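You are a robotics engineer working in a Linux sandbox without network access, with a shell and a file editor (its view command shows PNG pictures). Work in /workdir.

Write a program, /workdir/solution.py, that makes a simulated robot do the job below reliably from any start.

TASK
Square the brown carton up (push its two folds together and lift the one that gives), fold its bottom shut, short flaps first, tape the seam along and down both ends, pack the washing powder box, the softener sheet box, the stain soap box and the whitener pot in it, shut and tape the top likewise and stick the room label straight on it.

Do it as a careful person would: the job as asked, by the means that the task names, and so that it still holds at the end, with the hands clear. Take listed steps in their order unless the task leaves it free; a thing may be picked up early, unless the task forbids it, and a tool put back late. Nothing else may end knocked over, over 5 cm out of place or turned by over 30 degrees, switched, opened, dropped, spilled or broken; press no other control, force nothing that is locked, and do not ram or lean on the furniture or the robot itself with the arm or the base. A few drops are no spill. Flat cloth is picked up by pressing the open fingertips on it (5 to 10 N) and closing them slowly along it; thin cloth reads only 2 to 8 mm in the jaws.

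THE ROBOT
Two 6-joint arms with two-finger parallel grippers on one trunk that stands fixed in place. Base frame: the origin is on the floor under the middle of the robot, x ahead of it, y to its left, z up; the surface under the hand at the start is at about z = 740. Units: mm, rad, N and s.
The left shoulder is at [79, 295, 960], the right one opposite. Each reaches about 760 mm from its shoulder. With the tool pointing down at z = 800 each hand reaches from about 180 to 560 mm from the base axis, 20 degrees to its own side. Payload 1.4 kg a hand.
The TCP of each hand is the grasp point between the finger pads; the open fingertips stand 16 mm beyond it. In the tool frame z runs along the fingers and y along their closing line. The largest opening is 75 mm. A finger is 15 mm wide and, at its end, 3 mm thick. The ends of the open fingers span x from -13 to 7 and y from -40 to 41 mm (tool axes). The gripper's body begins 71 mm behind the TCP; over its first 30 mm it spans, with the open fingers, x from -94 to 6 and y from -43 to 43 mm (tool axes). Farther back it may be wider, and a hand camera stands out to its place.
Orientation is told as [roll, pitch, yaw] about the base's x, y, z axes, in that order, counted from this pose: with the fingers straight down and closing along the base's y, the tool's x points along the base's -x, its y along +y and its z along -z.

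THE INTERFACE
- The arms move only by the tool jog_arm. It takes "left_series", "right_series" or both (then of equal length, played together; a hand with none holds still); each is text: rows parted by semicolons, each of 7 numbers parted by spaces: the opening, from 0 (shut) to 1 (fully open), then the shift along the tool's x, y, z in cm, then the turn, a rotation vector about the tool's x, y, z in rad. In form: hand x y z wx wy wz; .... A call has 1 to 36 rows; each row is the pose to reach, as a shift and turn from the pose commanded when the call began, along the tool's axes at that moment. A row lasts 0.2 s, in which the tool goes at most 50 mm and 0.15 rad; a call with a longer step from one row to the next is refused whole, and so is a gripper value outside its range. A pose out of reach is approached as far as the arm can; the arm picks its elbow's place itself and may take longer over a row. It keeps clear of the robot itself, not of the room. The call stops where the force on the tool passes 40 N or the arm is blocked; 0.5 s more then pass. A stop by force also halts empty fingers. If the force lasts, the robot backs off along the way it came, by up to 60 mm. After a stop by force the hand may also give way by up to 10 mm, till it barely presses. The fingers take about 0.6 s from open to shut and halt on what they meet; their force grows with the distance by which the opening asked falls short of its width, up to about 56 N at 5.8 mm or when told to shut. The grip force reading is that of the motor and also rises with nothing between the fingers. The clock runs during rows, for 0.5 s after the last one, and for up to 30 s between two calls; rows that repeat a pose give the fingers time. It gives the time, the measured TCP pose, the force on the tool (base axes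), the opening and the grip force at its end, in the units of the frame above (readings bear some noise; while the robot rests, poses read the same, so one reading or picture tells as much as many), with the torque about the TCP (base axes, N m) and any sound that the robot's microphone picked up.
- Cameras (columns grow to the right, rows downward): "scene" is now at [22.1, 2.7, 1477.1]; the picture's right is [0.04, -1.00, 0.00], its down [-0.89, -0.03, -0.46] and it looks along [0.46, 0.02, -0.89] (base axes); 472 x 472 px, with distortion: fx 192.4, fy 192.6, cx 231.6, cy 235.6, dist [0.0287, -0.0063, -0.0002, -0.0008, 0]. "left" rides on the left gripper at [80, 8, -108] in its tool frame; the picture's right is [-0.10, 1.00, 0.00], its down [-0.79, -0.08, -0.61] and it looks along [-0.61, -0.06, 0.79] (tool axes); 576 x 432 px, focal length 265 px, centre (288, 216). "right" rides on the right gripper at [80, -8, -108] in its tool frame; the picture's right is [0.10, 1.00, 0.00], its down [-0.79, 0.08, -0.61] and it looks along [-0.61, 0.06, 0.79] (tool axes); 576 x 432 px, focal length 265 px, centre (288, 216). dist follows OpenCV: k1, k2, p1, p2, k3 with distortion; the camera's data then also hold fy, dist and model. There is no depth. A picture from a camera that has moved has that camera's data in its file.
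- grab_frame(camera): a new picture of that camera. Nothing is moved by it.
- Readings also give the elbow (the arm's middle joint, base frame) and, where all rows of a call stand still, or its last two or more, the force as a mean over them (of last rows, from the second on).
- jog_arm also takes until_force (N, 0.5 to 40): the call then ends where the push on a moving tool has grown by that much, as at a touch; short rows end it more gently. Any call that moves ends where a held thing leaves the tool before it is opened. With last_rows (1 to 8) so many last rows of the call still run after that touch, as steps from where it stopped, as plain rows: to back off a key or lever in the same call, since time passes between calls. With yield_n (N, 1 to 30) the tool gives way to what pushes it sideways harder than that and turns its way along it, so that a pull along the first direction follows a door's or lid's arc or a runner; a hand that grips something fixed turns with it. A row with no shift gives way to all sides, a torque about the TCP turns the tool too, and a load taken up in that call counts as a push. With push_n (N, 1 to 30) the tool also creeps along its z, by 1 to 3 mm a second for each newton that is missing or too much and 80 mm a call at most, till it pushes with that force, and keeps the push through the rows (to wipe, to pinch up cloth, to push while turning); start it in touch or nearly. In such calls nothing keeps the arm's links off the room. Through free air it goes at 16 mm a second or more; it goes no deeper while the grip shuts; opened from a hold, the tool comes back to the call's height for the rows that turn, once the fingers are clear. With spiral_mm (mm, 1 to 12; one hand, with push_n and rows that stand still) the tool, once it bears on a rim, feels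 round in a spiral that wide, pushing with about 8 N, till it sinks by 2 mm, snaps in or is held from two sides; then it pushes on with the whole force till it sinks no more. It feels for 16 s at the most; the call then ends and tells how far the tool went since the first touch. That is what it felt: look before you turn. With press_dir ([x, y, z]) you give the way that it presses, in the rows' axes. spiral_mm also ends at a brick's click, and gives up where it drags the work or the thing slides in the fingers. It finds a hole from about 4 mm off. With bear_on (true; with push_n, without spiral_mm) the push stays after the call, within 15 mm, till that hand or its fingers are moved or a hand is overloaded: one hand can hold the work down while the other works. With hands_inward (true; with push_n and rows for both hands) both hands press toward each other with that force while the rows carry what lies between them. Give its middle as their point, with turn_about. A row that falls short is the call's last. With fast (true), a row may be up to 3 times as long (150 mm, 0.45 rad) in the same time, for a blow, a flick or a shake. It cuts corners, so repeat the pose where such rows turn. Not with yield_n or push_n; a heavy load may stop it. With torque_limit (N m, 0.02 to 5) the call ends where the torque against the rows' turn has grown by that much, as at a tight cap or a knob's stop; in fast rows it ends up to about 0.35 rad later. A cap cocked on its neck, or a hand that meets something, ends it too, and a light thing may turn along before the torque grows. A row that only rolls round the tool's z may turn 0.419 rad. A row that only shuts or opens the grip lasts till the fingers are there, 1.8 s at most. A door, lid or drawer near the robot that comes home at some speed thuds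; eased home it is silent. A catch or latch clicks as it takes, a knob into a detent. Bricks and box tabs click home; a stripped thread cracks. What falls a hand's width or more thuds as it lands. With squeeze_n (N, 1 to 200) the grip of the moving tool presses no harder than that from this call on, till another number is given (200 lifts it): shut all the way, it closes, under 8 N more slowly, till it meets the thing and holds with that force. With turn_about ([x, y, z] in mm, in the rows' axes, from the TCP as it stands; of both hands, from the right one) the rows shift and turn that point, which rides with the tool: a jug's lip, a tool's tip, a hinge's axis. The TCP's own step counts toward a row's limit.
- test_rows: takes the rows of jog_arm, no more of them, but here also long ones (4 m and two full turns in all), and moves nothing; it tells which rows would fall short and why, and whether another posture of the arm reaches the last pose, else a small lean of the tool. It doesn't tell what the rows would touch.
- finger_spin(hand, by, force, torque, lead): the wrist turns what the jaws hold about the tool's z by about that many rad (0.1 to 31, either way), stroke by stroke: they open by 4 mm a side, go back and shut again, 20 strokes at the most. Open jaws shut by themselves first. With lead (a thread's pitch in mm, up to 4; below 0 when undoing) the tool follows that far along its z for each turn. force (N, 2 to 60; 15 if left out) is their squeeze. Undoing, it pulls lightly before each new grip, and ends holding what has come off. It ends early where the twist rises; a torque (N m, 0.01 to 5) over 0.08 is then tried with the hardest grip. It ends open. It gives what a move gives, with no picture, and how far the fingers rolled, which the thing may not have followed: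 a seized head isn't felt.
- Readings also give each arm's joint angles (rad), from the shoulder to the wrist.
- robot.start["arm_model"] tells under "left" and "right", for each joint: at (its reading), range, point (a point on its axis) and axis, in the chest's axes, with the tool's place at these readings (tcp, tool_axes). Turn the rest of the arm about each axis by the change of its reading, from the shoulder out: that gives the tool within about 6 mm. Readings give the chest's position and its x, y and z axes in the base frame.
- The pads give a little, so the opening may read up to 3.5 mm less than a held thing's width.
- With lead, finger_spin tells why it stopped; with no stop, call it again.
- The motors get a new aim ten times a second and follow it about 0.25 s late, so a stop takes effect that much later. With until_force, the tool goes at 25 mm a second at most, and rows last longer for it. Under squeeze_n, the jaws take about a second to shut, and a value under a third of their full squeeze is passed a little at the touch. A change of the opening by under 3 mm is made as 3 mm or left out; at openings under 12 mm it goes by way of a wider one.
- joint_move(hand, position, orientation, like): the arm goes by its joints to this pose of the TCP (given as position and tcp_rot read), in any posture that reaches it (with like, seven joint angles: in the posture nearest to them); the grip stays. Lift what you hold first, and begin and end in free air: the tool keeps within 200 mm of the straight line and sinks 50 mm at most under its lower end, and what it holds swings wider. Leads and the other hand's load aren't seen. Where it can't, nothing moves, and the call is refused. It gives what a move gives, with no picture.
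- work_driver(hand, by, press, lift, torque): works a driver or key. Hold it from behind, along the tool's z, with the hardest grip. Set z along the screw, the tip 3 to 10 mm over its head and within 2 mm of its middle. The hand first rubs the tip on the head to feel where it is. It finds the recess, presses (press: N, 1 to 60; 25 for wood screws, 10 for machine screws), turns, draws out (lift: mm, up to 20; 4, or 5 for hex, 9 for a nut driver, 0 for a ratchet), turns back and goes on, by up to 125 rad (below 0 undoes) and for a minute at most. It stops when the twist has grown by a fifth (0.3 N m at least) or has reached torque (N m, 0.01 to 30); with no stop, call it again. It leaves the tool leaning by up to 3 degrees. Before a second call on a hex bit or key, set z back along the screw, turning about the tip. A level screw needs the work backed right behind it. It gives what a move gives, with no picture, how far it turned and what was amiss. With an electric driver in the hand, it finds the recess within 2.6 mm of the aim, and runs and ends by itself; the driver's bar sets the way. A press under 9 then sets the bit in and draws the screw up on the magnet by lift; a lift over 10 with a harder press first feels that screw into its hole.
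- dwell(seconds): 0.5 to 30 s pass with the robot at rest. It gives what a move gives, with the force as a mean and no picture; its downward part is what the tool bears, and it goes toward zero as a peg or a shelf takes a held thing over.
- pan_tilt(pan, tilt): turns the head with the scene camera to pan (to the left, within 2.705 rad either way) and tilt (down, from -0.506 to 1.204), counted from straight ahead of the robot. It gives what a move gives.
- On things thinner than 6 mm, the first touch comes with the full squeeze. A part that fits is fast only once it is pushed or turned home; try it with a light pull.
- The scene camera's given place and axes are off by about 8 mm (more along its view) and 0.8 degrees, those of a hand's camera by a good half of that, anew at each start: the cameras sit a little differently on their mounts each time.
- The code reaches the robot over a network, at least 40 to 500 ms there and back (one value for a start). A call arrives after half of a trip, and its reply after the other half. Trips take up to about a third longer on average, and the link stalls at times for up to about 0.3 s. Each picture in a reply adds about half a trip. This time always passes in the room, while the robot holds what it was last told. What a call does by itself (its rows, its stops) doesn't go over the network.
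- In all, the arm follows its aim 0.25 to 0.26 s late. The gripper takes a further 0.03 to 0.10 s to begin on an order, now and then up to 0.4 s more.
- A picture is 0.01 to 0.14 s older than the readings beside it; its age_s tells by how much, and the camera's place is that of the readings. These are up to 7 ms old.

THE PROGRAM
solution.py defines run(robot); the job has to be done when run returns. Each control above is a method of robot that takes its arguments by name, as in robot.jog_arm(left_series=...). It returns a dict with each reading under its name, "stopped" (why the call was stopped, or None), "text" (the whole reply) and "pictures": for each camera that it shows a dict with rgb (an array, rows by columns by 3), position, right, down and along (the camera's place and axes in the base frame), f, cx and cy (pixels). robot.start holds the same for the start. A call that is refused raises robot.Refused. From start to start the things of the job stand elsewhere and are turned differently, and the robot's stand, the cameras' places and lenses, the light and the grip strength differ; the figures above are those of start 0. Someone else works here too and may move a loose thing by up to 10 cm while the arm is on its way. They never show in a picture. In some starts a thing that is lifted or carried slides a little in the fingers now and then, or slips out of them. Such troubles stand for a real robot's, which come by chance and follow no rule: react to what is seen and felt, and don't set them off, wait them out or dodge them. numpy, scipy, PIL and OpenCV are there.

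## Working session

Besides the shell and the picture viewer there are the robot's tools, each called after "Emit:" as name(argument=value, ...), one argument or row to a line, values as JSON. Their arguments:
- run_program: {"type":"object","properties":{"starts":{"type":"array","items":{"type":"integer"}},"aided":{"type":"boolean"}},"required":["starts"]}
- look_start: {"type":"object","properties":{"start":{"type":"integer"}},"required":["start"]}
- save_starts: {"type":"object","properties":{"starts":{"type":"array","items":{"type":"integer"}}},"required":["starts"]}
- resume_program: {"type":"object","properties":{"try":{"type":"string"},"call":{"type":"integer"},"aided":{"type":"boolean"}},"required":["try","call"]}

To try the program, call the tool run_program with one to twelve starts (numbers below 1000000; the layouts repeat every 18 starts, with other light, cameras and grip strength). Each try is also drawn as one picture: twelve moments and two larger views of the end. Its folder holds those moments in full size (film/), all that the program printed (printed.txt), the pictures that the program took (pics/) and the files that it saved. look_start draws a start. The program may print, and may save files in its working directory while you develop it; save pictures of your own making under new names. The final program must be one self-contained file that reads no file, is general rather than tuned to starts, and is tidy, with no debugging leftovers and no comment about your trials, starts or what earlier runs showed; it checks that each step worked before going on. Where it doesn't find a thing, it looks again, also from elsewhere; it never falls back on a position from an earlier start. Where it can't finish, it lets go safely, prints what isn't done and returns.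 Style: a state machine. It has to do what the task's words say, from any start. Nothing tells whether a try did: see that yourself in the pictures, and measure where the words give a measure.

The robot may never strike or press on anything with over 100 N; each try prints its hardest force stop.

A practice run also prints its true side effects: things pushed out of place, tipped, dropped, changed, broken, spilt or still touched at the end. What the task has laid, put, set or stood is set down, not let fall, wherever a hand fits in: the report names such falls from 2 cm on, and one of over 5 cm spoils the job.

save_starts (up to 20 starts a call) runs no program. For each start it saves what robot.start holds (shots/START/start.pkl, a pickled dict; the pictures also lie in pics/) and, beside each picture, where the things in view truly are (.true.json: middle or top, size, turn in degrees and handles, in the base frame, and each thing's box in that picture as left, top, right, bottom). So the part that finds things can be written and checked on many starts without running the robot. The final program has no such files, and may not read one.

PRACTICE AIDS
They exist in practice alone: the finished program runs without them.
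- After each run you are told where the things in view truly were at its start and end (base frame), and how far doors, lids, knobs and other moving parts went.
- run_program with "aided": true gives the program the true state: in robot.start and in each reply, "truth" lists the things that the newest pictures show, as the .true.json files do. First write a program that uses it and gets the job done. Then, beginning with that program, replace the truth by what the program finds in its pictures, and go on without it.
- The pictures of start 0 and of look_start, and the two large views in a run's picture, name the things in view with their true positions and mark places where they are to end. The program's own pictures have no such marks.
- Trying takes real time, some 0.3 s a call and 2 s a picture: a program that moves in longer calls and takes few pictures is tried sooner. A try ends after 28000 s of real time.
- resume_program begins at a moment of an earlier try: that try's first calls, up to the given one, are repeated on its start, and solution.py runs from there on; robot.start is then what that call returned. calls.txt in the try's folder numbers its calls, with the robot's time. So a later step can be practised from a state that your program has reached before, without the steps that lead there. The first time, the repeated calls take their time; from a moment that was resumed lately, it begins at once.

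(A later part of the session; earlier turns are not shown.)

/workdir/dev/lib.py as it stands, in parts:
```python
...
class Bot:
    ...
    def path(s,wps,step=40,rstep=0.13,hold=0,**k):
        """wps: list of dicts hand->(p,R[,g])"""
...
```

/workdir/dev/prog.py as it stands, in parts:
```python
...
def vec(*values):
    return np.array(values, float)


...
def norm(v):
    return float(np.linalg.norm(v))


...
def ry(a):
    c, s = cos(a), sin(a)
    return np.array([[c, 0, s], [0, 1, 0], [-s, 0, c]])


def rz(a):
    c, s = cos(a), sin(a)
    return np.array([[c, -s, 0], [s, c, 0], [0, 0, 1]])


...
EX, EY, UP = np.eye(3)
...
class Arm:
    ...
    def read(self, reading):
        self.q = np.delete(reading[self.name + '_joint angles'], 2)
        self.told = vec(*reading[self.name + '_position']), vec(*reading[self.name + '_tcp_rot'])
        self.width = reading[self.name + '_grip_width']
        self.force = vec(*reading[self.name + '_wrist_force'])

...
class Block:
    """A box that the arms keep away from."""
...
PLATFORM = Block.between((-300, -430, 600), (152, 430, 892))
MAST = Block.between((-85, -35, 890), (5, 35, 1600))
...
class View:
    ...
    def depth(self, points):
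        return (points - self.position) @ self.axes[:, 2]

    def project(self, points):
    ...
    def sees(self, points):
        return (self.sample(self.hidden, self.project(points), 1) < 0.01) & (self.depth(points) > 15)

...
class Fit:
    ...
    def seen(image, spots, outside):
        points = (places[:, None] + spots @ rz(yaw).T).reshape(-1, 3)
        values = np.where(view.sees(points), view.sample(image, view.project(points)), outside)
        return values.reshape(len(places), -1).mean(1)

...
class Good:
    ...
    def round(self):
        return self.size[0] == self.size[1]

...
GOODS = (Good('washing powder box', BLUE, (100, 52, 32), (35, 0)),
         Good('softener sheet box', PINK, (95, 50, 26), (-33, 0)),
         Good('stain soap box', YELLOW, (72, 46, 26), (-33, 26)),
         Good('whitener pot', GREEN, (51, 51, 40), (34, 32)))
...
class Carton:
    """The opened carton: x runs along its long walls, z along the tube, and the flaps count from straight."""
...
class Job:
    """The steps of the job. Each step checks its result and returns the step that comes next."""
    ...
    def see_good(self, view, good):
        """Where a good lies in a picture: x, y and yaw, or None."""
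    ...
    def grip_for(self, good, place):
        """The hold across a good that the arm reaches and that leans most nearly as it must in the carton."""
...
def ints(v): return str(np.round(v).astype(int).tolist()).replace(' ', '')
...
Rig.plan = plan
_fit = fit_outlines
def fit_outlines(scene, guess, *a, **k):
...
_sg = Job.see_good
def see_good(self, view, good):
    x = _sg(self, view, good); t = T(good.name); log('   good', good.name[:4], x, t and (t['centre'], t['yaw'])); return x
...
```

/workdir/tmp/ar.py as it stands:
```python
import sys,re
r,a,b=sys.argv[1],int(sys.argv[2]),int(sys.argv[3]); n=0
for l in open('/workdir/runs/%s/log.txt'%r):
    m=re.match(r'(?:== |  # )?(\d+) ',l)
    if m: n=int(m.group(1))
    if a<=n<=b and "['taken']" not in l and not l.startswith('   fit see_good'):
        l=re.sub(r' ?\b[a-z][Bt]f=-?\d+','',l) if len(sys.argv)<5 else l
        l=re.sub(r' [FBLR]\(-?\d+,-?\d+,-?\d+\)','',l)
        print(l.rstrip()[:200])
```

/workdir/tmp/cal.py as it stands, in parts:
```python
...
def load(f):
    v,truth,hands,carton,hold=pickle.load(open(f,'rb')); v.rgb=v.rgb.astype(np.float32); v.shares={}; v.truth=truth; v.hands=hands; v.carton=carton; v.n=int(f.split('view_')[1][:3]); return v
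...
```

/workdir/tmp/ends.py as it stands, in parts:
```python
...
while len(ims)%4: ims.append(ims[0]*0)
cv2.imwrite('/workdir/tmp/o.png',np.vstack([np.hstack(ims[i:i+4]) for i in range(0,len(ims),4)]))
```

```bash
cd /workdir && cat src/e_tape.py
```

```text
    # ------------------------------------------------------------ the tape gun

    def see_gun(self, views, guess, spread):
        fit = fit_outlines(lambda x: gun_scene(views, lying_gun(*x)), guess, spread,
                           (5, 3, 3) if views[0].from_above else (30, 20, 12, 8, 5, 3))
        return fit.x if fit.good(0.2, 18) else None

    def spot_gun(self, view):
        """Where the gun lies on its side in a picture: x, y and yaw, or None."""
        guesses = []
        for points in view.patches(ORANGE, GUN_LEVEL + 24, 3000)[:3]:
            hub = (points.min(0) + points.max(0)) / 2
            guesses += [np.r_[(hub - rz(yaw) @ HUB)[:2] + (x, y), yaw]
                        for x, y, yaw in grid((-20, 0, 20), (-20, 0, 20), range(-180, 180, 10))]
        if not guesses:
            return None
        return self.see_gun([view], best_overlap(lambda x: gun_scene([view], lying_gun(*x))[:1], guesses), (15, 15, 8))

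    def find_gun(self):
        self.park('right')
        return self.search('tape gun', self.spot_gun, self.right, ((380, -400), (480, -300), (330, -280)))

    def grip_gun(self, place, grip):
        """Close the right hand on the gun's handle; gives where the gun lies."""
        rig = self.rig
        above = lying_gun(*place).carry(grip).shifted(75 * UP, gap=OPEN)
        rig.travel(self.blocks(), right=above)
        place = self.see_gun([rig.snap('right')], place, (15, 15, 6))
        if place is None:
            raise Trouble('the tape gun is not where it was')
        aim = replace(lying_gun(*place).carry(grip), gap=60)
        rig.move(pace=25, hold=0, right=aim.shifted(25 * UP))
        rig.follow(2, right=[aim])
        rig.move(rows=4, right=replace(self.right.aim, gap=PINCH))
        if not 18 < self.right.width < 27:
            raise Trouble('the right hand missed the handle')
        return place

    def let_go_of_gun(self):
        self.right.carry()
        self.hold = None
        aim = replace(self.right.now(), gap=60)
        self.rig.move(rows=3, hold=0, right=aim)
        self.rig.move(pace=25, right=aim.shifted(100 * UP))

    def drag_gun(self, place, goal):
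        """Slide and turn the gun on the table."""
        place = self.grip_gun(place, DRAG_GRIP)
        if self.gun_home is None:
            self.gun_home = place
        grip = lying_gun(*place).inverse().carry(replace(self.right.now(), gap=PINCH))
        way = [lying_gun(*(place + (goal - place) * t)).carry(grip) for t in np.linspace(0, 1, 9)[1:]]
        self.rig.move(pace=20, hold=0, right=way)
        self.rig.follow(2, right=way[-1:])
        self.let_go_of_gun()

    def see_hold(self, lifted=True):
        """Find how the gun sits in the right hand: how deep while it lies flat, how it has turned when lifted."""
        view, hand = self.rig.snap('right'), self.right.now()
        before = self.hold if lifted else WORK_GRIP.inverse()

        def slid(x):
            turn = from_rotvec(np.radians(x[3:]))
            return before.carry(Aim(HANDLE - turn @ HANDLE + x[:3], turn))

        fit = fit_outlines(lambda x: gun_scene([view], hand.carry(slid(x))), np.zeros(6),
                           (4, 1, 0.7, 1, 2.5, 2) if lifted else (10, 1, 6, 1, 0.4, 2), (45, 30, 20, 12, 8, 5, 3))
        if not fit.good(0.3, 15):
            raise Trouble('the gun sits badly in the hand')
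        self.hold = hold = slid(fit.x)
        self.right.carry(hold.p + GUN_POINTS @ hold.R.T, GUN_WEIGHT, hold.at(20 * EX), hold.at(ROLLER))

    def off_feeder(self, place, overhang=0):
        """How far the gun, lying at a place, is from the label's feeder."""
        if self.label is None:
            return 100
        gun = lying_gun(*place)
        return feeder_block(lying_label(*self.label), overhang).distance(gun.p + GUN_POINTS @ gun.R.T).min()

    def lifting_room(self, place):
        return min(self.off_feeder(place, 30) - 10,
                   self.right.room(lying_gun(*place).carry(WORK_GRIP), self.rig.fixed))

    def rest_for_gun(self, home):
        """A place to which the gun can be slid, turned so that the wrist can roll it round the carton."""
        wish = np.clip(home[:2], (330, -470), (390, np.clip(self.opening_place(0)[1] - 365, -470, -430)))

        def turned(x, y, more):
            return vec(x, y, heading(vec(x - 80, y + 245)) + 85 + more)

        def cost(option):
            place = turned(*option)
            way = min(self.off_feeder(home + (place - home) * t) for t in (0.1, 0.2, 0.35, 0.5, 0.7))
            lacks = vec(min(25, self.off_feeder(home)) - way, 32 - self.lifting_room(place),
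                        22 - self.right.room(lying_gun(*place).carry(DRAG_GRIP), self.rig.fixed))
            return norm(place[:2] - wish) + abs(option[2]) + 8 * np.maximum(lacks, 0).sum()

        return turned(*min(grid(range(270, 400, 20), range(-510, -360, 20), (-12, 0, 12)), key=cost))

    def slide_gun_aside(self):
        """Make room for opening the carton."""
        place = self.find_gun()
        if self.gun_home is None:
            self.gun_rest = self.rest_for_gun(place)
        self.drag_gun(place, self.gun_rest)
        return self.survey

    def take_gun(self):
        """Pick up the gun, after sliding it to where that can be done."""
        rig = self.rig
        place = self.find_gun()
        self.look_at_carton(4)
        if self.lifting_room(place) < 20:
            self.drag_gun(place, self.gun_rest)
            place = self.gun_rest
        self.grip_gun(place, WORK_GRIP)
        self.see_hold(lifted=False)
        rig.move(pace=20, right=self.right.aim.shifted(110 * UP))
        self.check_gun()
        return self.tape_far_end

    def check_gun(self):
        if self.right.width < 15:
            self.right.carry()
            raise Trouble('the gun slipped out of the hand')

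    def lay_gun_down(self):
        rig = self.rig
        self.check_gun()
        aim = replace(lying_gun(*self.gun_rest).carry(self.hold.inverse()), gap=PINCH)
        rig.travel(self.blocks(), right=aim.shifted(100 * UP))
        rig.move(pace=20, hold=0, right=aim.shifted(20 * UP))
        rig.move(rows=4, right=replace(aim, load=np.r_[-5 * UP, 0, 0, 0]))
        self.let_go_of_gun()
        return self.after_taping

    def taping(self):
        return 'taping its top' if self.packed else 'taping its bottom'

    def after_taping(self):
        if self.taping() in self.to_do:
            return self.take_gun
        return self.return_gun if self.packed else self.tip_over

    def return_gun(self):
        """Slide the gun back to its place, or as near to it as the feeder and the robot leave room."""
        def cost(by):
            place = self.gun_home + by
            lacks = vec(24 - self.off_feeder(place),
                        22 - self.right.room(lying_gun(*place).carry(DRAG_GRIP), self.rig.fixed))
            return norm(by) + 4 * np.maximum(lacks, 0).sum()

        self.drag_gun(self.find_gun(), self.gun_home + min(grid(range(-18, 19, 6), (-8, 0, 8), (-8, 0, 8)), key=cost))
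        return self.take_label

    # ------------------------------------------------------------ taping

    def roller_at(self, place, push=np.zeros(3), tilt=None):
        """The gun with its roller's axis at a place given from the middle of the seam."""
        carton, (x, _, z) = self.carton, place
        if tilt is None:
            tilt = np.interp(x, (-124, -100, 50, 110, 124), (36, 39, 70, 76, 82)) + max(0, -z) / 10 * (x > 0)
        R, push = carton.R @ ry(tilt) @ rx(90), carton.R @ push
        lever = R @ (ROLLER - HANDLE)
        self.give = np.cross(np.cross(lever, push), lever) / 1000 / GRIP_STIFFNESS
        return put(carton.at(*(place + LID * UP + self.roller_shift)) + self.give, R @ self.hold.R.T, PINCH, push,
                   self.hold.at(ROLLER))

    def roller_now(self):
        place = self.right.now().at(self.hold.at(ROLLER)) - self.give
        return (place - self.carton.centre) @ self.carton.R - LID * UP - self.roller_shift

    def steer(self, place, push=np.zeros(3), tilt=None, rows=2):
        """One step with the gun, while the left hand takes up its push along the seam."""
        beside, rips = dict(left=self.brace(-0.8 * push[0])) if self.brace else {}, self.rig.heard['rip']
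        self.rig.track(rows, True, beside, right=self.roller_at(place, push, tilt))
        self.check_gun()
        now = self.roller_now()
        if self.rig.heard['rip'] > rips:
            self.laid = now
        return now

    def hover(self, *places):
        """Take the roller through the air."""
        for place in places:
            now = self.steer(vec(*place))
        for _ in range(2):
            if norm(now - places[-1]) > 5:
                now = self.steer(vec(*places[-1]))

    def press_on(self, place, inward):
        self.steer(place, 2.5 * inward)
        self.laid = self.steer(place, TAPE_PRESS * inward, rows=3)
        return self.laid

    def ease(self, back):
        """Take the load off the roller where it is."""
        self.right.extra = np.zeros(3)
        return self.steer(self.roller_now() + 3 * back, rows=5)

    def roll(self, end, inward):
        """Roll tape on up to the end.

        The tape is heard as it goes down; where it is not, the roller is off the seam. Where it tears, a new piece
        is begun, which does not matter at the very start.
        """
        way, sidesteps = np.cross(EY, inward), [10, -20, 30, -40]
        left = (end - self.roller_now()) @ way
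        for _ in range(40):
            left = max(0, left - (22 if left > 45 else 11))
            stuck = self.laid
            now = self.steer(end - left * way, TAPE_PRESS * inward + 1.2 * way)
            torn = self.rig.heard.pop('snap', 0) and min(now[2], stuck[2]) > -45
            if (now - end) @ inward > 25:
                return now
            if torn or (now - self.laid) @ way > 29:
                if not sidesteps:
                    raise Trouble('the tape does not stick')
                left = (end - stuck) @ way
                self.ease(-way)
                self.roller_shift[1] += sidesteps.pop(0) * (not torn)
                self.hover(end - left * way - 7 * inward)
                self.press_on(end - left * way, inward)
            elif (now - end) @ way > -4:
                return now
        raise Trouble('the roller does not get on')

    def sight_past_gun(self):
        view, gun = self.rig.snap('scene'), self.right.now().carry(self.hold)
        view.hide([gun.p + GUN_POINTS @ gun.R.T], 3)
        carton, fit = self.see_carton([view], self.carton, (8, 2, 1, 0.01))
        if fit.good(0.4):
            self.carton = carton

    def astride(self, z, gap=38, down=0, ahead=0):
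        """The left fingers on both long flaps at the near end. Low down, the camera has to clear the robot."""
        carton = self.carton
        x, turn, dip = (-68, 35, 58) if self.packed else (-78, 0, 52)
        return put(carton.at(x, 0, LID + z), pointing(carton.yaw - turn, dip), gap / cos(turn),
                   carton.R @ vec(ahead, 0, -down))

    def behind(self, z, down=0, ahead=0):
        """The left fingers on the seam at the far end."""
        carton = self.carton
        return put(carton.at(70, 0, LID + z), pointing(carton.yaw - 75, 50), CLOSED, carton.R @ vec(ahead, 0, -down))

    def tape_far_end(self):
        """Hold the long flaps shut and roll tape up the far end."""
        rig, self.roller_shift, self.brace = self.rig, np.zeros(3), None
        rig.travel(self.blocks(), right=self.roller_at(vec(70, 0, 75)))
        self.see_hold()
        rig.travel(self.blocks(), left=self.astride(80, 60))
        rig.follow(1, left=[self.astride(*station) for station in ((45, 60), (30, 56, 4), (15, 44, 9), (0, 38, 15))],
                   pressing=True)
        self.carton = replace(self.carton, upper=(90, 90, 90, 90))
        rig.move(hold=0, right=[self.roller_at(vec(END + 24, 0, 30), tilt=74), self.roller_at(vec(END + 24, 0, -20))])
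        depth = 48 if self.packed else 54
        self.hover((END + 18, 0, 4 - depth), (END + 10, 0, 4 - depth))
        rig.heard.clear()
        self.brace = lambda ahead: self.astride(0, 38, 15, ahead)
        self.press_on(vec(END, 0, -depth), -EX)
        self.roller_shift[0] += np.clip(self.roll(vec(END, 0, -13), -EX)[0] - END, -15, 15)
        self.ease(-UP)
        self.brace = None
        return self.tape_seam

    def tape_seam(self):
        """Roll the tape along the seam, while the left hand changes over to behind the gun."""
        rig = self.rig
        self.hover((END + 5, 0, 2), (END, 0, 18), (100, 0, 19))
        self.roller_shift[2] += np.clip(self.press_on(vec(100, 0, 12), -UP)[2] - 12, -15, 15)
        self.roll(vec(78 if self.packed else 50, 0, 12), -UP)
        rig.move(rows=3, left=[self.astride(0), self.astride(35)])
        rig.move(left=self.astride(45).shifted(190 * EY))
        self.stand_back('left')
        self.roller_shift[2] += self.roll(vec(-66, 0, 12), -UP)[2] - 12
        self.sight_past_gun()
        rig.travel(self.blocks(), left=self.behind(50))
        rig.follow(1, left=[self.behind(15), self.behind(0, 15)], pressing=True)
        now = self.roll(vec(-98, 0, 12), -UP)
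        self.roller_shift[2] += np.clip(now[2] - 12, -6, 6)
        return self.tape_near_end

    def tape_near_end(self):
        """Roll the tape down the near end, and tip the gun forward to cut it."""
        rig = self.rig
        if self.ease(EX)[2] > 0:
            self.hover((-END + 8, 0, 18), (-END - 8, 0, 8), (-END - 9, 0, -28))
        else:
            self.hover((-END - 9, 0, -28))
        self.brace = lambda ahead: self.behind(0, 15, ahead)
        self.press_on(vec(-END, 0, -30), EX)
        self.roll(vec(-END, 0, -38), EX)
        low = -50 if self.packed else -54
        for z, tilt in ((-46, 36), (low, 36), *((low, tilt) for tilt in range(39, 75, 5))):
            self.steer(vec(-END, 0, z), TAPE_PRESS * EX, tilt)
            if rig.heard['snap']:
                break
        self.right.extra = np.zeros(3)
        self.steer(vec(-END - 3, 0, -50), tilt=tilt, rows=4)
        self.brace = None
        rig.move(hold=0, right=[self.roller_at(vec(-END - 18, 0, -40), tilt=60),
                                self.roller_at(vec(-END - 18, 0, 45), tilt=65)])
        rig.move(left=[self.behind(0), self.behind(60)])
        self.stand_back('left')
        if not rig.heard['snap']:
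            raise Trouble('the tape was not cut')
        self.finish(self.taping())
        return self.lay_gun_down
```

```bash
cd /workdir && cat > tmp/reach.py <<'E'
import os,sys,pickle,json,glob; os.environ['DRY']='1'; sys.dont_write_bytecode=True; sys.path.insert(0,'/workdir/dev')
import prog; from prog import *
from multiprocessing import Pool
def truth(n):
    return {t['name']:t for f in glob.glob(f'/workdir/shots/{n}/pics/*true.json') for t in json.load(open(f))['things']}
def make(n):
    class Fake: start=pickle.load(open(f'/workdir/shots/{n}/start.pkl','rb'))
    job=Job(Fake()); TR=truth(n)
    job.rig.fixed=[PLATFORM,MAST,Block(vec(580,-60,740)+ry(40)@vec(40,0,160),ry(40),vec(40,270,170))]
    job.carton=Carton(vec(408,-12,792),rz(-17),upper=(-57,0,0,0))
    for g in GOODS:
        t=TR.get(g.name)
        if t: job.places[g]=vec(*t['centre'][:2],t['yaw']+(90 if 'soap' in g.name else 0))
    return job
def one(n):
    job=make(n); o=[]
    for g in GOODS:
        if g in job.places:
            try:
                a=job.grip_for(g,job.places[g]); lean=np.degrees(np.arcsin((a.R[:,0]@UP)))
                if abs(lean)>24: o.append('%s lean %d'%(g.name[:4],lean))
            except Trouble: o.append('%s%s FAIL'%(g.name[:4],ints(job.places[g])))
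        job.packed.append(g)
    return n,o
if __name__=='__main__':
    ss=sorted(map(int,os.listdir('/workdir/shots')),key=lambda s:(s%18,s))
    print(os.cpu_count())
    with Pool(os.cpu_count()) as p:
        for n,o in p.map(one,ss):
            if o: print(n%18,n,o)
E
time python tmp/reach.py; grep -h "good stai" runs/140_start60/log.txt | head -20; grep -h "good stai" runs/140_start57/log.txt | head -4; python tmp/ar.py 140_start64 395 425 | cut -c1-200
```

```text
2
1 1 ['whit lean -26']
1 1009 ['whit lean -26']
1 1027 ['whit lean -26']
1 1045 ['whit lean -26']
1 1063 ['whit lean -26']
1 1081 ['whit lean -26']
3 3 ['stai[247,159,192] FAIL']
3 1011 ['stai[247,159,192] FAIL']
3 1029 ['stai[247,159,192] FAIL']
3 1047 ['stai[247,159,192] FAIL']
3 1065 ['stai[247,159,192] FAIL']
3 1083 ['stai[247,159,192] FAIL']
5 5 ['stai lean -42', 'whit lean -47']
5 1013 ['stai lean -42', 'whit lean -47']
5 1031 ['stai lean -42', 'whit lean -47']
5 1049 ['stai lean -42', 'whit lean -47']
5 1067 ['stai lean -42', 'whit lean -47']
5 1085 ['stai lean -42', 'whit lean -47']
10 10 ['stai lean -26']
10 1000 ['stai lean -26']
10 1018 ['stai lean -26']
10 1036 ['stai lean -26']
10 1054 ['stai lean -26']
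10 1072 ['stai lean -26']
10 1090 ['stai lean -26']
16 16 ['wash lean -26']
16 70 ['wash lean -26']
16 1006 ['wash lean -26']
16 1024 ['wash lean -26']
16 1042 ['wash lean -26']
16 1060 ['wash lean -26']
16 1078 ['wash lean -26']
16 1096 ['wash lean -26']
   good stai None ([537.0, 259.0, 757.0], 159.0)
   good stai None ([537.0, 259.0, 757.0], 159.0)
   good stai None ([537.0, 259.0, 757.0], 159.0)
   good stai None ([537.0, 259.0, 757.0], 159.0)
   good stai [513.  280.8  68.1] ([537.0, 259.0, 757.0], 159.0)
   good stai None ([537.0, 259.0, 757.0], 159.0)
   good stai [471.  290.  -34.3] ([537.0, 259.0, 757.0], 159.0)
   good stai None ([537.0, 259.0, 757.0], 159.0)
   good stai None ([537.0, 259.0, 757.0], 159.0)
   good stai [471.7 289.3 -33.2] ([537.0, 259.0, 757.0], 159.0)
   good stai None ([537.0, 259.0, 757.0], 159.0)
   good stai None ([537.0, 259.0, 757.0], 159.0)
   good stai [472.6 289.2 -34.3] ([537.0, 259.0, 757.0], 159.0)
   good stai None ([537.0, 259.0, 757.0], 159.0)
   good stai None ([537.0, 259.0, 757.0], 159.0)
   good stai None ([537.0, 259.0, 757.0], 159.0)
   good stai [524.2 276.   64.1] ([537.0, 259.0, 757.0], 159.0)
   good stai [524.  267.8  70.2] ([537.0, 259.0, 757.0], 159.0)
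   good stai [245.6 159.7  11.2] ([247.0, 159.0, 757.0], 102.0)
   good stai [245.3 159.4  11.9] ([247.0, 159.0, 757.0], 102.0)
   good stai [245.3 159.7  11.3] ([247.0, 159.0, 757.0], 102.0)
   good stai [245.3 159.7  11.5] ([247.0, 159.0, 757.0], 102.0)
395 search:1057 l[262,389,967] e[-1,1,1] r0 w75 F6 y-18 t90 lw=88
   good stai None ([627.0, 260.0, 757.0], -125.0)
397 search:1057 l[441,360,963] e[-1,1,-3] r0 w75 F8 y-18 t90 lw=88
   good stai None ([627.0, 260.0, 757.0], -125.0)
399 search:1057 l[301,180,965] e[-1,1,0] r0 w75 F5 mid(408,-23,790) y-18 t90 lw=88
   good stai [613.  277.6 -35.8] ([627.0, 260.0, 757.0], -125.0)
401 pick_good:2081 l[598,293,842] e[5,1,3] r1 w75 F14 mid(408,-23,790) y-18 t90 lw=88
   good stai [604.4 291.1 -34. ] ([627.0, 260.0, 757.0], -125.0)
403 pick_good:2088 l[605,291,791] e[-3,3,2] r1 w69 F13 y-18 t90 lw=88
404 pick_good:2089 l[608,291,783] e[-1,3,4] r1 w69 F3 y-18 t90 lw=88
405 pick_good:2089 l[605,289,752] e[-4,3,1] r1 w69 F2 y-18 t90 lw=88
406 pick_good:2092 l[613,288,758] e[2,3,6] r1 w69 F14 y-18 t90 lw=88
407 pick_good:2092 l[605,288,745] e[-4,3,-5] r1 w69 F11 y-18 t90 lw=88
408 pick_good:2093 l[606,287,744] e[-3,1,-6] r1 w46 F6 y-18 t90 lw=88
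409 pick_good:2101 l[606,287,811] e[-3,1,-9] r1 w46 F4 y-18 t90 lw=88
== 409 stow_good clock 901
410 stow_good:2124 l[378,-15,980] e[-1,1,-3] r1 w46 F10 mid(408,-23,790) y-18 t90 lw=88
411 stow_good:2126 l[388,-18,876] e[-4,3,-3] r1 w46 F8 mid(408,-23,790) y-18 t90 lw=88
412 stow_good:2127 l[393,-29,848] e[-1,3,-2] r1 w46 F10 mid(408,-23,790) y-18 t90 lw=88
413 stow_good:2127 l[389,-40,828] e[-3,3,1] r1 w46 F9 mid(408,-23,790) y-18 t90 lw=88
414 stow_good:2127 l[391,-43,828] e[-3,0,2] r0 w46 F11 mid(408,-23,790) y-18 t90 lw=88
415 stow_good:2128 l[391,-41,802] e[-4,2,1] r1 w46 F3 mid(408,-23,790) y-18 t90 lw=88
416 stow_good:2128 l[392,-42,787] e[-3,1,0] r1 w46 F3 mid(408,-23,790) y-18 t90 lw=88
417 stow_good:2128 l[393,-42,783] e[-2,0,4] r1 w46 F7 mid(408,-23,790) y-18 t90 lw=88
418 stow_good:2132 l[393,-41,781] e[0,1,-2] r0 w55 F3 mid(408,-23,790) y-18 t90 lw=88
419 stow_good:2133 l[380,-16,983] e[1,0,0] r0 w55 F4 mid(408,-23,790) y-18 t90 lw=88
== 419 check_good clock 922
420 look_into:2009 l[323,21,1023] e[1,2,0] r0 w75 F10 mid(408,-23,790) y-18 t90 lw=88
   fit see_carto:1358 [-0.6  0.3 -0.1  0.  -0.4] 68 / 124 mid(408,-23,790) y-18 t90 lw=88
   seen [413.  -10.1 792. ] yaw -17.3 corner 90.0 [-68,0,0,0] wash[412,15,763]y161t0 soft[395,-51,760]y163t0 stai[406,-58,786]y-110t0 whit[577,190,764]y-125t0
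== 422 pick_good clock 925
423 pick_good:2081 l[547,215,842] e[-4,0,-8] r1 w75 F11 mid(408,-23,790) y-18 t90 lw=88
   good whit [569.6 210.4   1.5] ([577.0, 190.0, 764.0], -125.0)
425 pick_good:2088 l[569,213,795] e[-1,2,-2] r0 w75 F14 y-18 t90 lw=88
real	0m8.276s
user	0m14.978s
sys	0m0.185s
```

```bash
cd /workdir && df -h . | tail -1 && du -sh runs && ls runs | awk -F_ '{print $1}' | sort -n | uniq | tail -40 | tr '\n' ' ' && cat > tmp/gset.py <<'E'
"""collect the views in which goods were looked for"""
import os,sys,pickle,glob,re; os.environ['DRY']='1'; sys.dont_write_bytecode=True; sys.path.insert(0,'/workdir/dev')
import prog; from prog import *
out=[]
for r in sorted(glob.glob('/workdir/runs/1[0-9][0-9]_*')):
    if not os.path.exists(r+'/marks.txt'): continue
    M=[(m.split('@')[0],int(m.split('@')[1])) for m in open(r+'/marks.txt').read().split()]
    for f in sorted(glob.glob(r+'/view_*')):
        n=int(f.split('view_')[1][:3]); st=[m for m,k in M if k<n]
        if st and st[-1]=='pick_good': out.append(f)
print(len(out),len({f.split('/')[3].split('_')[1] for f in out})); pickle.dump(out,open('/workdir/tmp/gset.pkl','wb'))
v,t,*_=pickle.load(open(out[-1],'rb')); print([x for x in t if 'soap' in x['name'] or 'pot' in x['name']])
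E
python tmp/gset.py
```

```text
/dev/vda        252G   14G   69G  17% /
12G	runs
096 097 098 099 100 101 102 103 104 105 106 107 108 109 110 111 112 113 114 115 116 117 118 119 120 121 122 123 124 125 126 127 128 129 130 131 132 133 134 140 176 23
[{'name': 'stain soap box', 'centre': [403.0, -31.0, 786.0], 'size': [46.0, 72.0, 26.0], 'yaw': 73.0, 'tilt': 0, 'foot_top_z': [773.0, 799.0]}, {'name': 'whitener pot', 'centre': [366.0, 289.0, 764.0], 'size': [51.0, 51.0, 40.0], 'yaw': 100.0, 'tilt': 0, 'foot_top_z': [744.0, 784.0]}]
```

```bash
cd /workdir && cat > tmp/gmont.py <<'E'
import os,sys,pickle,glob,re; os.environ['DRY']='1'; sys.dont_write_bytecode=True; sys.path.insert(0,'/workdir/dev')
import prog; from prog import *
F=pickle.load(open('/workdir/tmp/gset.pkl','rb')); g=GOODS[int(sys.argv[1])]; ims=[]; seen=set()
for f in F:
    v,t,*_=pickle.load(open(f,'rb')); v.rgb=v.rgb.astype(np.float32); v.shares={}
    t=[x for x in t if x['name']==g.name]
    if not t or t[0]['centre'][1]<120: continue
    key=(f.split('/')[3].split('_')[1],f[-8:],tuple(np.round(v.position/40)))
    if key in seen: continue
    seen.add(key)
    c=vec(*t[0]['centre']); p=v.project(c)[0]
    if not v.sees(c[None])[0]: continue
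    r=int(85*v.focal[0]/v.depth(c)); im=cv2.getRectSubPix(v.rgb[...,::-1].astype(np.uint8).copy(),(2*r,2*r),tuple(map(float,p))); im=cv2.resize(im,(120,120),interpolation=cv2.INTER_CUBIC)
    x=Job.see_good.__wrapped__(None,v,g) if 0 else prog._sg(None,v,g)
    ok=x is not None and norm(x[:2]-c[:2])<45
    cv2.putText(im,key[0][5:],(2,12),0,.4,(0,255,0) if ok else (0,0,255),1)
    if not ok: cv2.rectangle(im,(0,0),(119,119),(0,0,255),2)
    ims.append((v.from_above,im))
ims=[i for _,i in sorted(ims,key=lambda a:a[0])]; print(len(ims))
while len(ims)%14: ims.append(ims[0]*0)
cv2.imwrite('/workdir/tmp/o.png',np.vstack([np.hstack(ims[i:i+14]) for i in range(0,len(ims),14)]))
E
sed -i 's/^_fit = fit_outlines$/_fit = fit_outlines/' dev/harness.py; sed -i "s/os.environ\['DRY'\]='1'; //; s/^import prog; from prog import \*/import prog; prog.fit_outlines=prog._fit; from prog import */" tmp/gmont.py; time python tmp/gmont.py 2
```

```text
110
real	0m18.853s
user	0m17.945s
sys	0m0.927s
```

View /workdir/tmp/o.png

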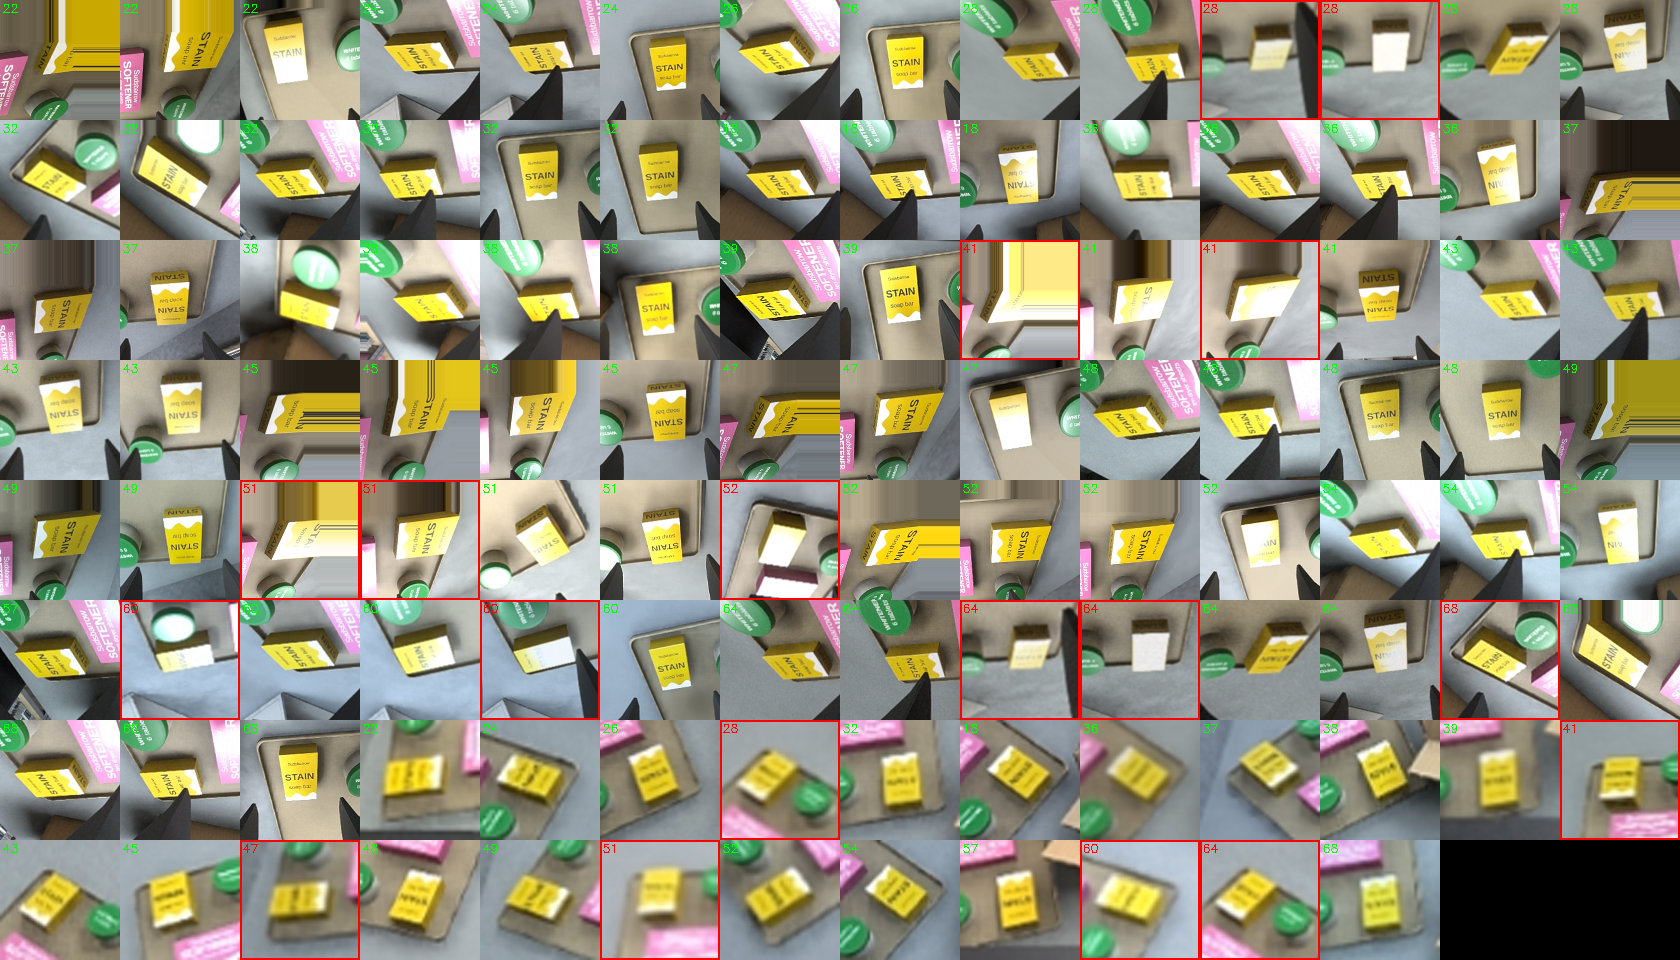

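```bash
cd /workdir; wc -l src/*; cat src/g_pack.py
```

```text
   312 src/a_core.py
   417 src/b_see.py
   247 src/c_rig.py
   606 src/d_job.py
   310 src/e_tape.py
   110 src/f_turn.py
   194 src/g_pack.py
   105 src/h_label.py
    73 src/y_recover.py
     8 src/z_run.py
  2382 total

    # ------------------------------------------------------------ packing

    def look_into_carton(self):
        """Find the open carton as the left hand sees it."""
        rig = self.rig
        rig.travel(self.blocks(), left=rig.looking(self.left, self.carton.at(-30, 0, 50), tool(0, -15, -25), 330))
        views = [rig.snap('left'), rig.snap('scene')]
        carton, fit = self.see_carton(views, self.carton, (15, 15, 6, 0.01),
                                      grid((-30, 0, 30), (-30, 0, 30), (-10, 0, 10), [0]), [NEAR])
        if not fit.good(0.3):
            raise Trouble('the open carton is not as it should be')
        self.carton = carton
        return views

    def see_good(self, view, good):
        """Where a good lies in a picture: x, y and yaw, or None."""
        def scene(x):
            pose = good.lying(*x)
            top, lid = (placed(faces, pose.p, pose.R) for faces in ([good.top()], prism(good.top(), 10)))
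            return [(view, top, (PRINTED, good.colour))] + [(view, lid, good.colour)] * good.round

        length, width, height = good.size
        for points in view.patches(good.colour, TABLE + height, 0.06 * length * width)[:3]:
            guess = np.r_[points.mean(0)[:2], 0]
            for step, turns in ((12, range(-90, 90, 15)), (3, (-8, -4, 0, 4, 8))):
                shifts = np.arange(-3, 4) * step
                guess = best_overlap(scene, guess + grid(shifts, shifts, [0] if good.round else turns))
            fit = fit_outlines(scene, guess, (8, 8, 6), (3, 3) if view.from_above else (10, 6, 4, 3))
            if fit.good(0.3 if good.round else 0.4, 6):
                return fit.x
        return None

    def find_good(self, good):
        """Find a good, and note where the others that are left lie."""
        def see(view):
            self.places.update({other: self.see_good(view, other) for other in GOODS[len(self.packed):]
                                if self.places.get(other) is None})
            return self.places[good]

        self.park('left')
        self.places.clear()
        self.search(good.name, see, self.left, ((380, 330), (560, 300), (420, 120)))

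    def grip_for(self, good, place):
        """The hold across a good that the arm reaches and that leans most nearly as it must in the carton."""
        blocks = self.rig.fixed + [TABLE_TOP, self.carton.bulk()]
        others = []
        for other, spot in self.places.items():
            if other not in (good, *self.packed) and spot is not None:
                pose = other.lying(*spot)
                others.append(Block(pose.p, pose.R, vec(*other.size) / 2))
        tips = good.lying(*place).at(UP * (good.size[2] / 2 - (22 if good.round else 16)))
        options = []
        for turn, lean, roll in grid(range(0, 360, 20 if good.round else 180), range(-47, 24, 5), (0, -8, 8, -16, 16)):
            Y = rz(place[2] + turn)
            aim = put(tips + Y @ EX * (good.size[0] - good.size[1]) / 5, Y @ tool(roll, lean),
                      min(OPEN, good.size[1] + 22))
            options.append((abs(lean - PACK_LEAN) + 2 * abs(roll) + abs(wrap(place[2] + turn + 20)) / 30, aim))
        options.sort(key=lambda option: option[0])
        for berth in (24, 13):
            for _, aim in options:
                if (self.left.room(aim, blocks) > 4 and self.left.room(aim.shifted(25 * UP), blocks + others) > 4
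                        and self.left.room(aim.shifted(70 * UP), blocks + others) > 10
                        and PLATFORM.distance(np.vstack(self.left.hand_parts(aim))).min() > berth):
                    return aim
        raise Trouble(f'the {good.name} is out of reach')

    def pick_good(self):
        """Take the next good from where it lies."""
        rig, good = self.rig, GOODS[len(self.packed)]
        if self.places.get(good) is None:
            self.find_good(good)
        for _ in range(3):
            guess = self.places[good]
            aim = self.grip_for(good, guess)
            looks = [aim.shifted(rise * UP + aim.R @ vec(back, 0, -25), gap=OPEN)
                     for rise, back in ((70, 22), (85, 10), (100, 0))]
            rig.travel(self.blocks(), left=max(looks, key=lambda look: min(20, self.left.room(look, rig.fixed))))
            place = self.places[good] = self.see_good(rig.snap('left'), good)
            if place is None:
                raise Trouble(f'the {good.name} is not where it was')
            if norm(place[:2] - guess[:2]) < 25 and abs(wrap(place[2] - guess[2], 180)) < 20:
                break
        aim = self.grip_for(good, place)
        rig.move(pace=25, hold=0, left=aim.shifted(35 * UP))
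        rig.follow(left=[aim.shifted(25 * UP), aim])
        if self.left.now().p[2] > aim.p[2] + 13:
            raise Trouble(f'a finger came down on the {good.name}')
        rig.follow(1, left=[aim])
        rig.grip(self.left, GOODS_SQUEEZE)
        hand, pose = self.left.now(), good.lying(*place)
        ahead = np.cross(hand.R[:, 1], UP)
        self.good_hold = hold = hand.inverse().carry(Aim(pose.p, frame(np.cross(ahead, hand.R[:, 1]), ahead)))
        hold.p[1] = 0
        self.left.carry(hold.p + good.corners() @ hold.R.T, 1.0, hold.p)
        self.places[good] = None
        self.check_holding(good)
        rig.move(pace=20, left=self.left.aim.shifted(70 * UP))
        self.check_holding(good)
        return self.stow_good

    def check_holding(self, good):
        if abs(self.left.width - good.size[1] + 1) > 6:
            self.left.carry()
            raise Trouble(f'the {good.name} is not in the hand')

    def stow_good(self):
        """Put the good into the carton: two lie side by side out of the far flap's way, and two on them."""
        rig, good, hold = self.rig, GOODS[len(self.packed)], self.good_hold
        carton, (aside, under) = self.carton, good.seat
        lean = np.clip(np.degrees(np.arcsin(hold.R[0, 2])), -12 - under / 6, -7)

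        def over(rise, gap=PINCH, press=0):
            high = ramp(rise + under, 90, 225)
            R = carton.R @ rx(np.sign(aside) * 12) @ tool(0, lean + (-30 - lean) * high)
            foot = carton.at(-14 - 23 * high, aside * (1 - 0.6 * ramp(rise, 45, 100)),
                             under + rise - FLOOR)
            depth = (R @ hold.p)[2] - (self.left.carried @ R.T)[:, 2].min()
            return put(foot + depth * UP, R, gap, -press * UP, hold.p)

        rig.travel(self.blocks(), left=over(225 - under))
        self.check_holding(good)
        rig.move(pace=25, hold=0, left=[over(160 - under), over(100)])
        rig.follow(1, left=[over(70), over(45)])
        rig.follow(left=[over(22, press=0.5), over(8, press=1), over(0, press=3)], rows=3, pressing=True)
        self.check_holding(good)
        way_out = [over(rise, good.size[1] + 9) for rise in (0, 45, 100, 160 - under, 225 - under)]
        self.left.carry()
        rig.move(rows=3, left=replace(self.left.now(), gap=way_out[0].gap))
        rig.move(pace=25, hold=0, left=way_out[1:])
        return self.check_good

    def check_good(self):
        """Count the good as packed if its colour shows in the carton's mouth."""
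        good, area = GOODS[len(self.packed)], 0
        for view in self.look_into_carton():
            mouth = placed([oblong(-LONG / 2, -SHORT / 2, LONG / 2, SHORT / 2, LID + 16)], self.carton.centre,
                           self.carton.R)
            pixels = view.share(good.colour)[view.paint(mouth) > view.hidden] > 0.42
            area += pixels.sum() * (view.depth(self.carton.centre) / view.focal[0]) ** 2
        if area > 1200:
            self.packed.append(good)
        if len(self.packed) < len(GOODS):
            return self.pick_good
        self.finish('packing the four goods')
        return self.hold_far_flap

    # ------------------------------------------------------------ shutting the top

    def fold_short_top_flaps(self):
        """The goods leave no room to crease the near flap, which therefore springs back part of the way."""
        self.fold_near_flap(FOLD_FROM_OUTSIDE)
        self.fold_far_flap()
        self.leave_short_flaps(58)
        return self.fold_right_top_flap

    def fold_right_top_flap(self):
        """Fold one long flap, while the left hand keeps the near flap down and the carton in its place."""
        rig = self.rig

        def over(up, force=0):
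            return put(self.carton.flap_point(LEFT, 0, up, -62), self.carton.R @ tool(0, -8), 64, -force * UP)

        way = self.on_long_flap('right', LONG_FOLD)
        rig.travel([LOW_THINGS] + self.carton.panels(), left=over(100), right=way.pop(0))
        rig.move(pace=25, hold=0, left=over(50))
        rig.follow(1, left=[over(30), over(12, 3), over(-5, 4)])
        self.pinch_flap(self.left)
        self.work_against(self.left, way, patience=1)
        self.work_against(self.left, self.on_long_flap('right', LONG_HOLDING), pressing=True)
        free = replace(self.left.now(), gap=45)
        rig.move(rows=3, hold=0, left=free)
        rig.move(pace=25, hold=0, left=free.shifted(105 * UP))
        self.carton = replace(self.carton, upper=(90, 90, 90, 0))
        return self.fold_left_top_flap

    def hold_right_top_flap(self):
        """Press the right long flap down again."""
        self.look_at_carton()
        way = self.on_long_flap('right', ((30, 90, 0), (38, 62, 0), (44, 42, 1), (48, 26, 2), (48, 14, 3)))
        self.rig.travel([LOW_THINGS] + self.carton.panels(), right=way.pop(0))
        self.rig.follow(1, right=way)
        if self.right.now().at(TIP)[2] > way[-1].at(TIP)[2] + 15:
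            raise Trouble('the right long flap does not go down')
        self.rig.follow(pressing=True, right=self.on_long_flap('right', LONG_HOLDING))
        return self.fold_left_top_flap

    def fold_left_top_flap(self):
        """Fold the other long flap, while the right hand presses on the first one."""
        way = self.on_long_flap('left', LONG_FOLD)
        self.rig.travel([LOW_THINGS] + self.carton.panels(), left=way.pop(0))
        self.work_against(self.right, way, patience=1, repeats=1)
        return self.leave_long_flaps()
```

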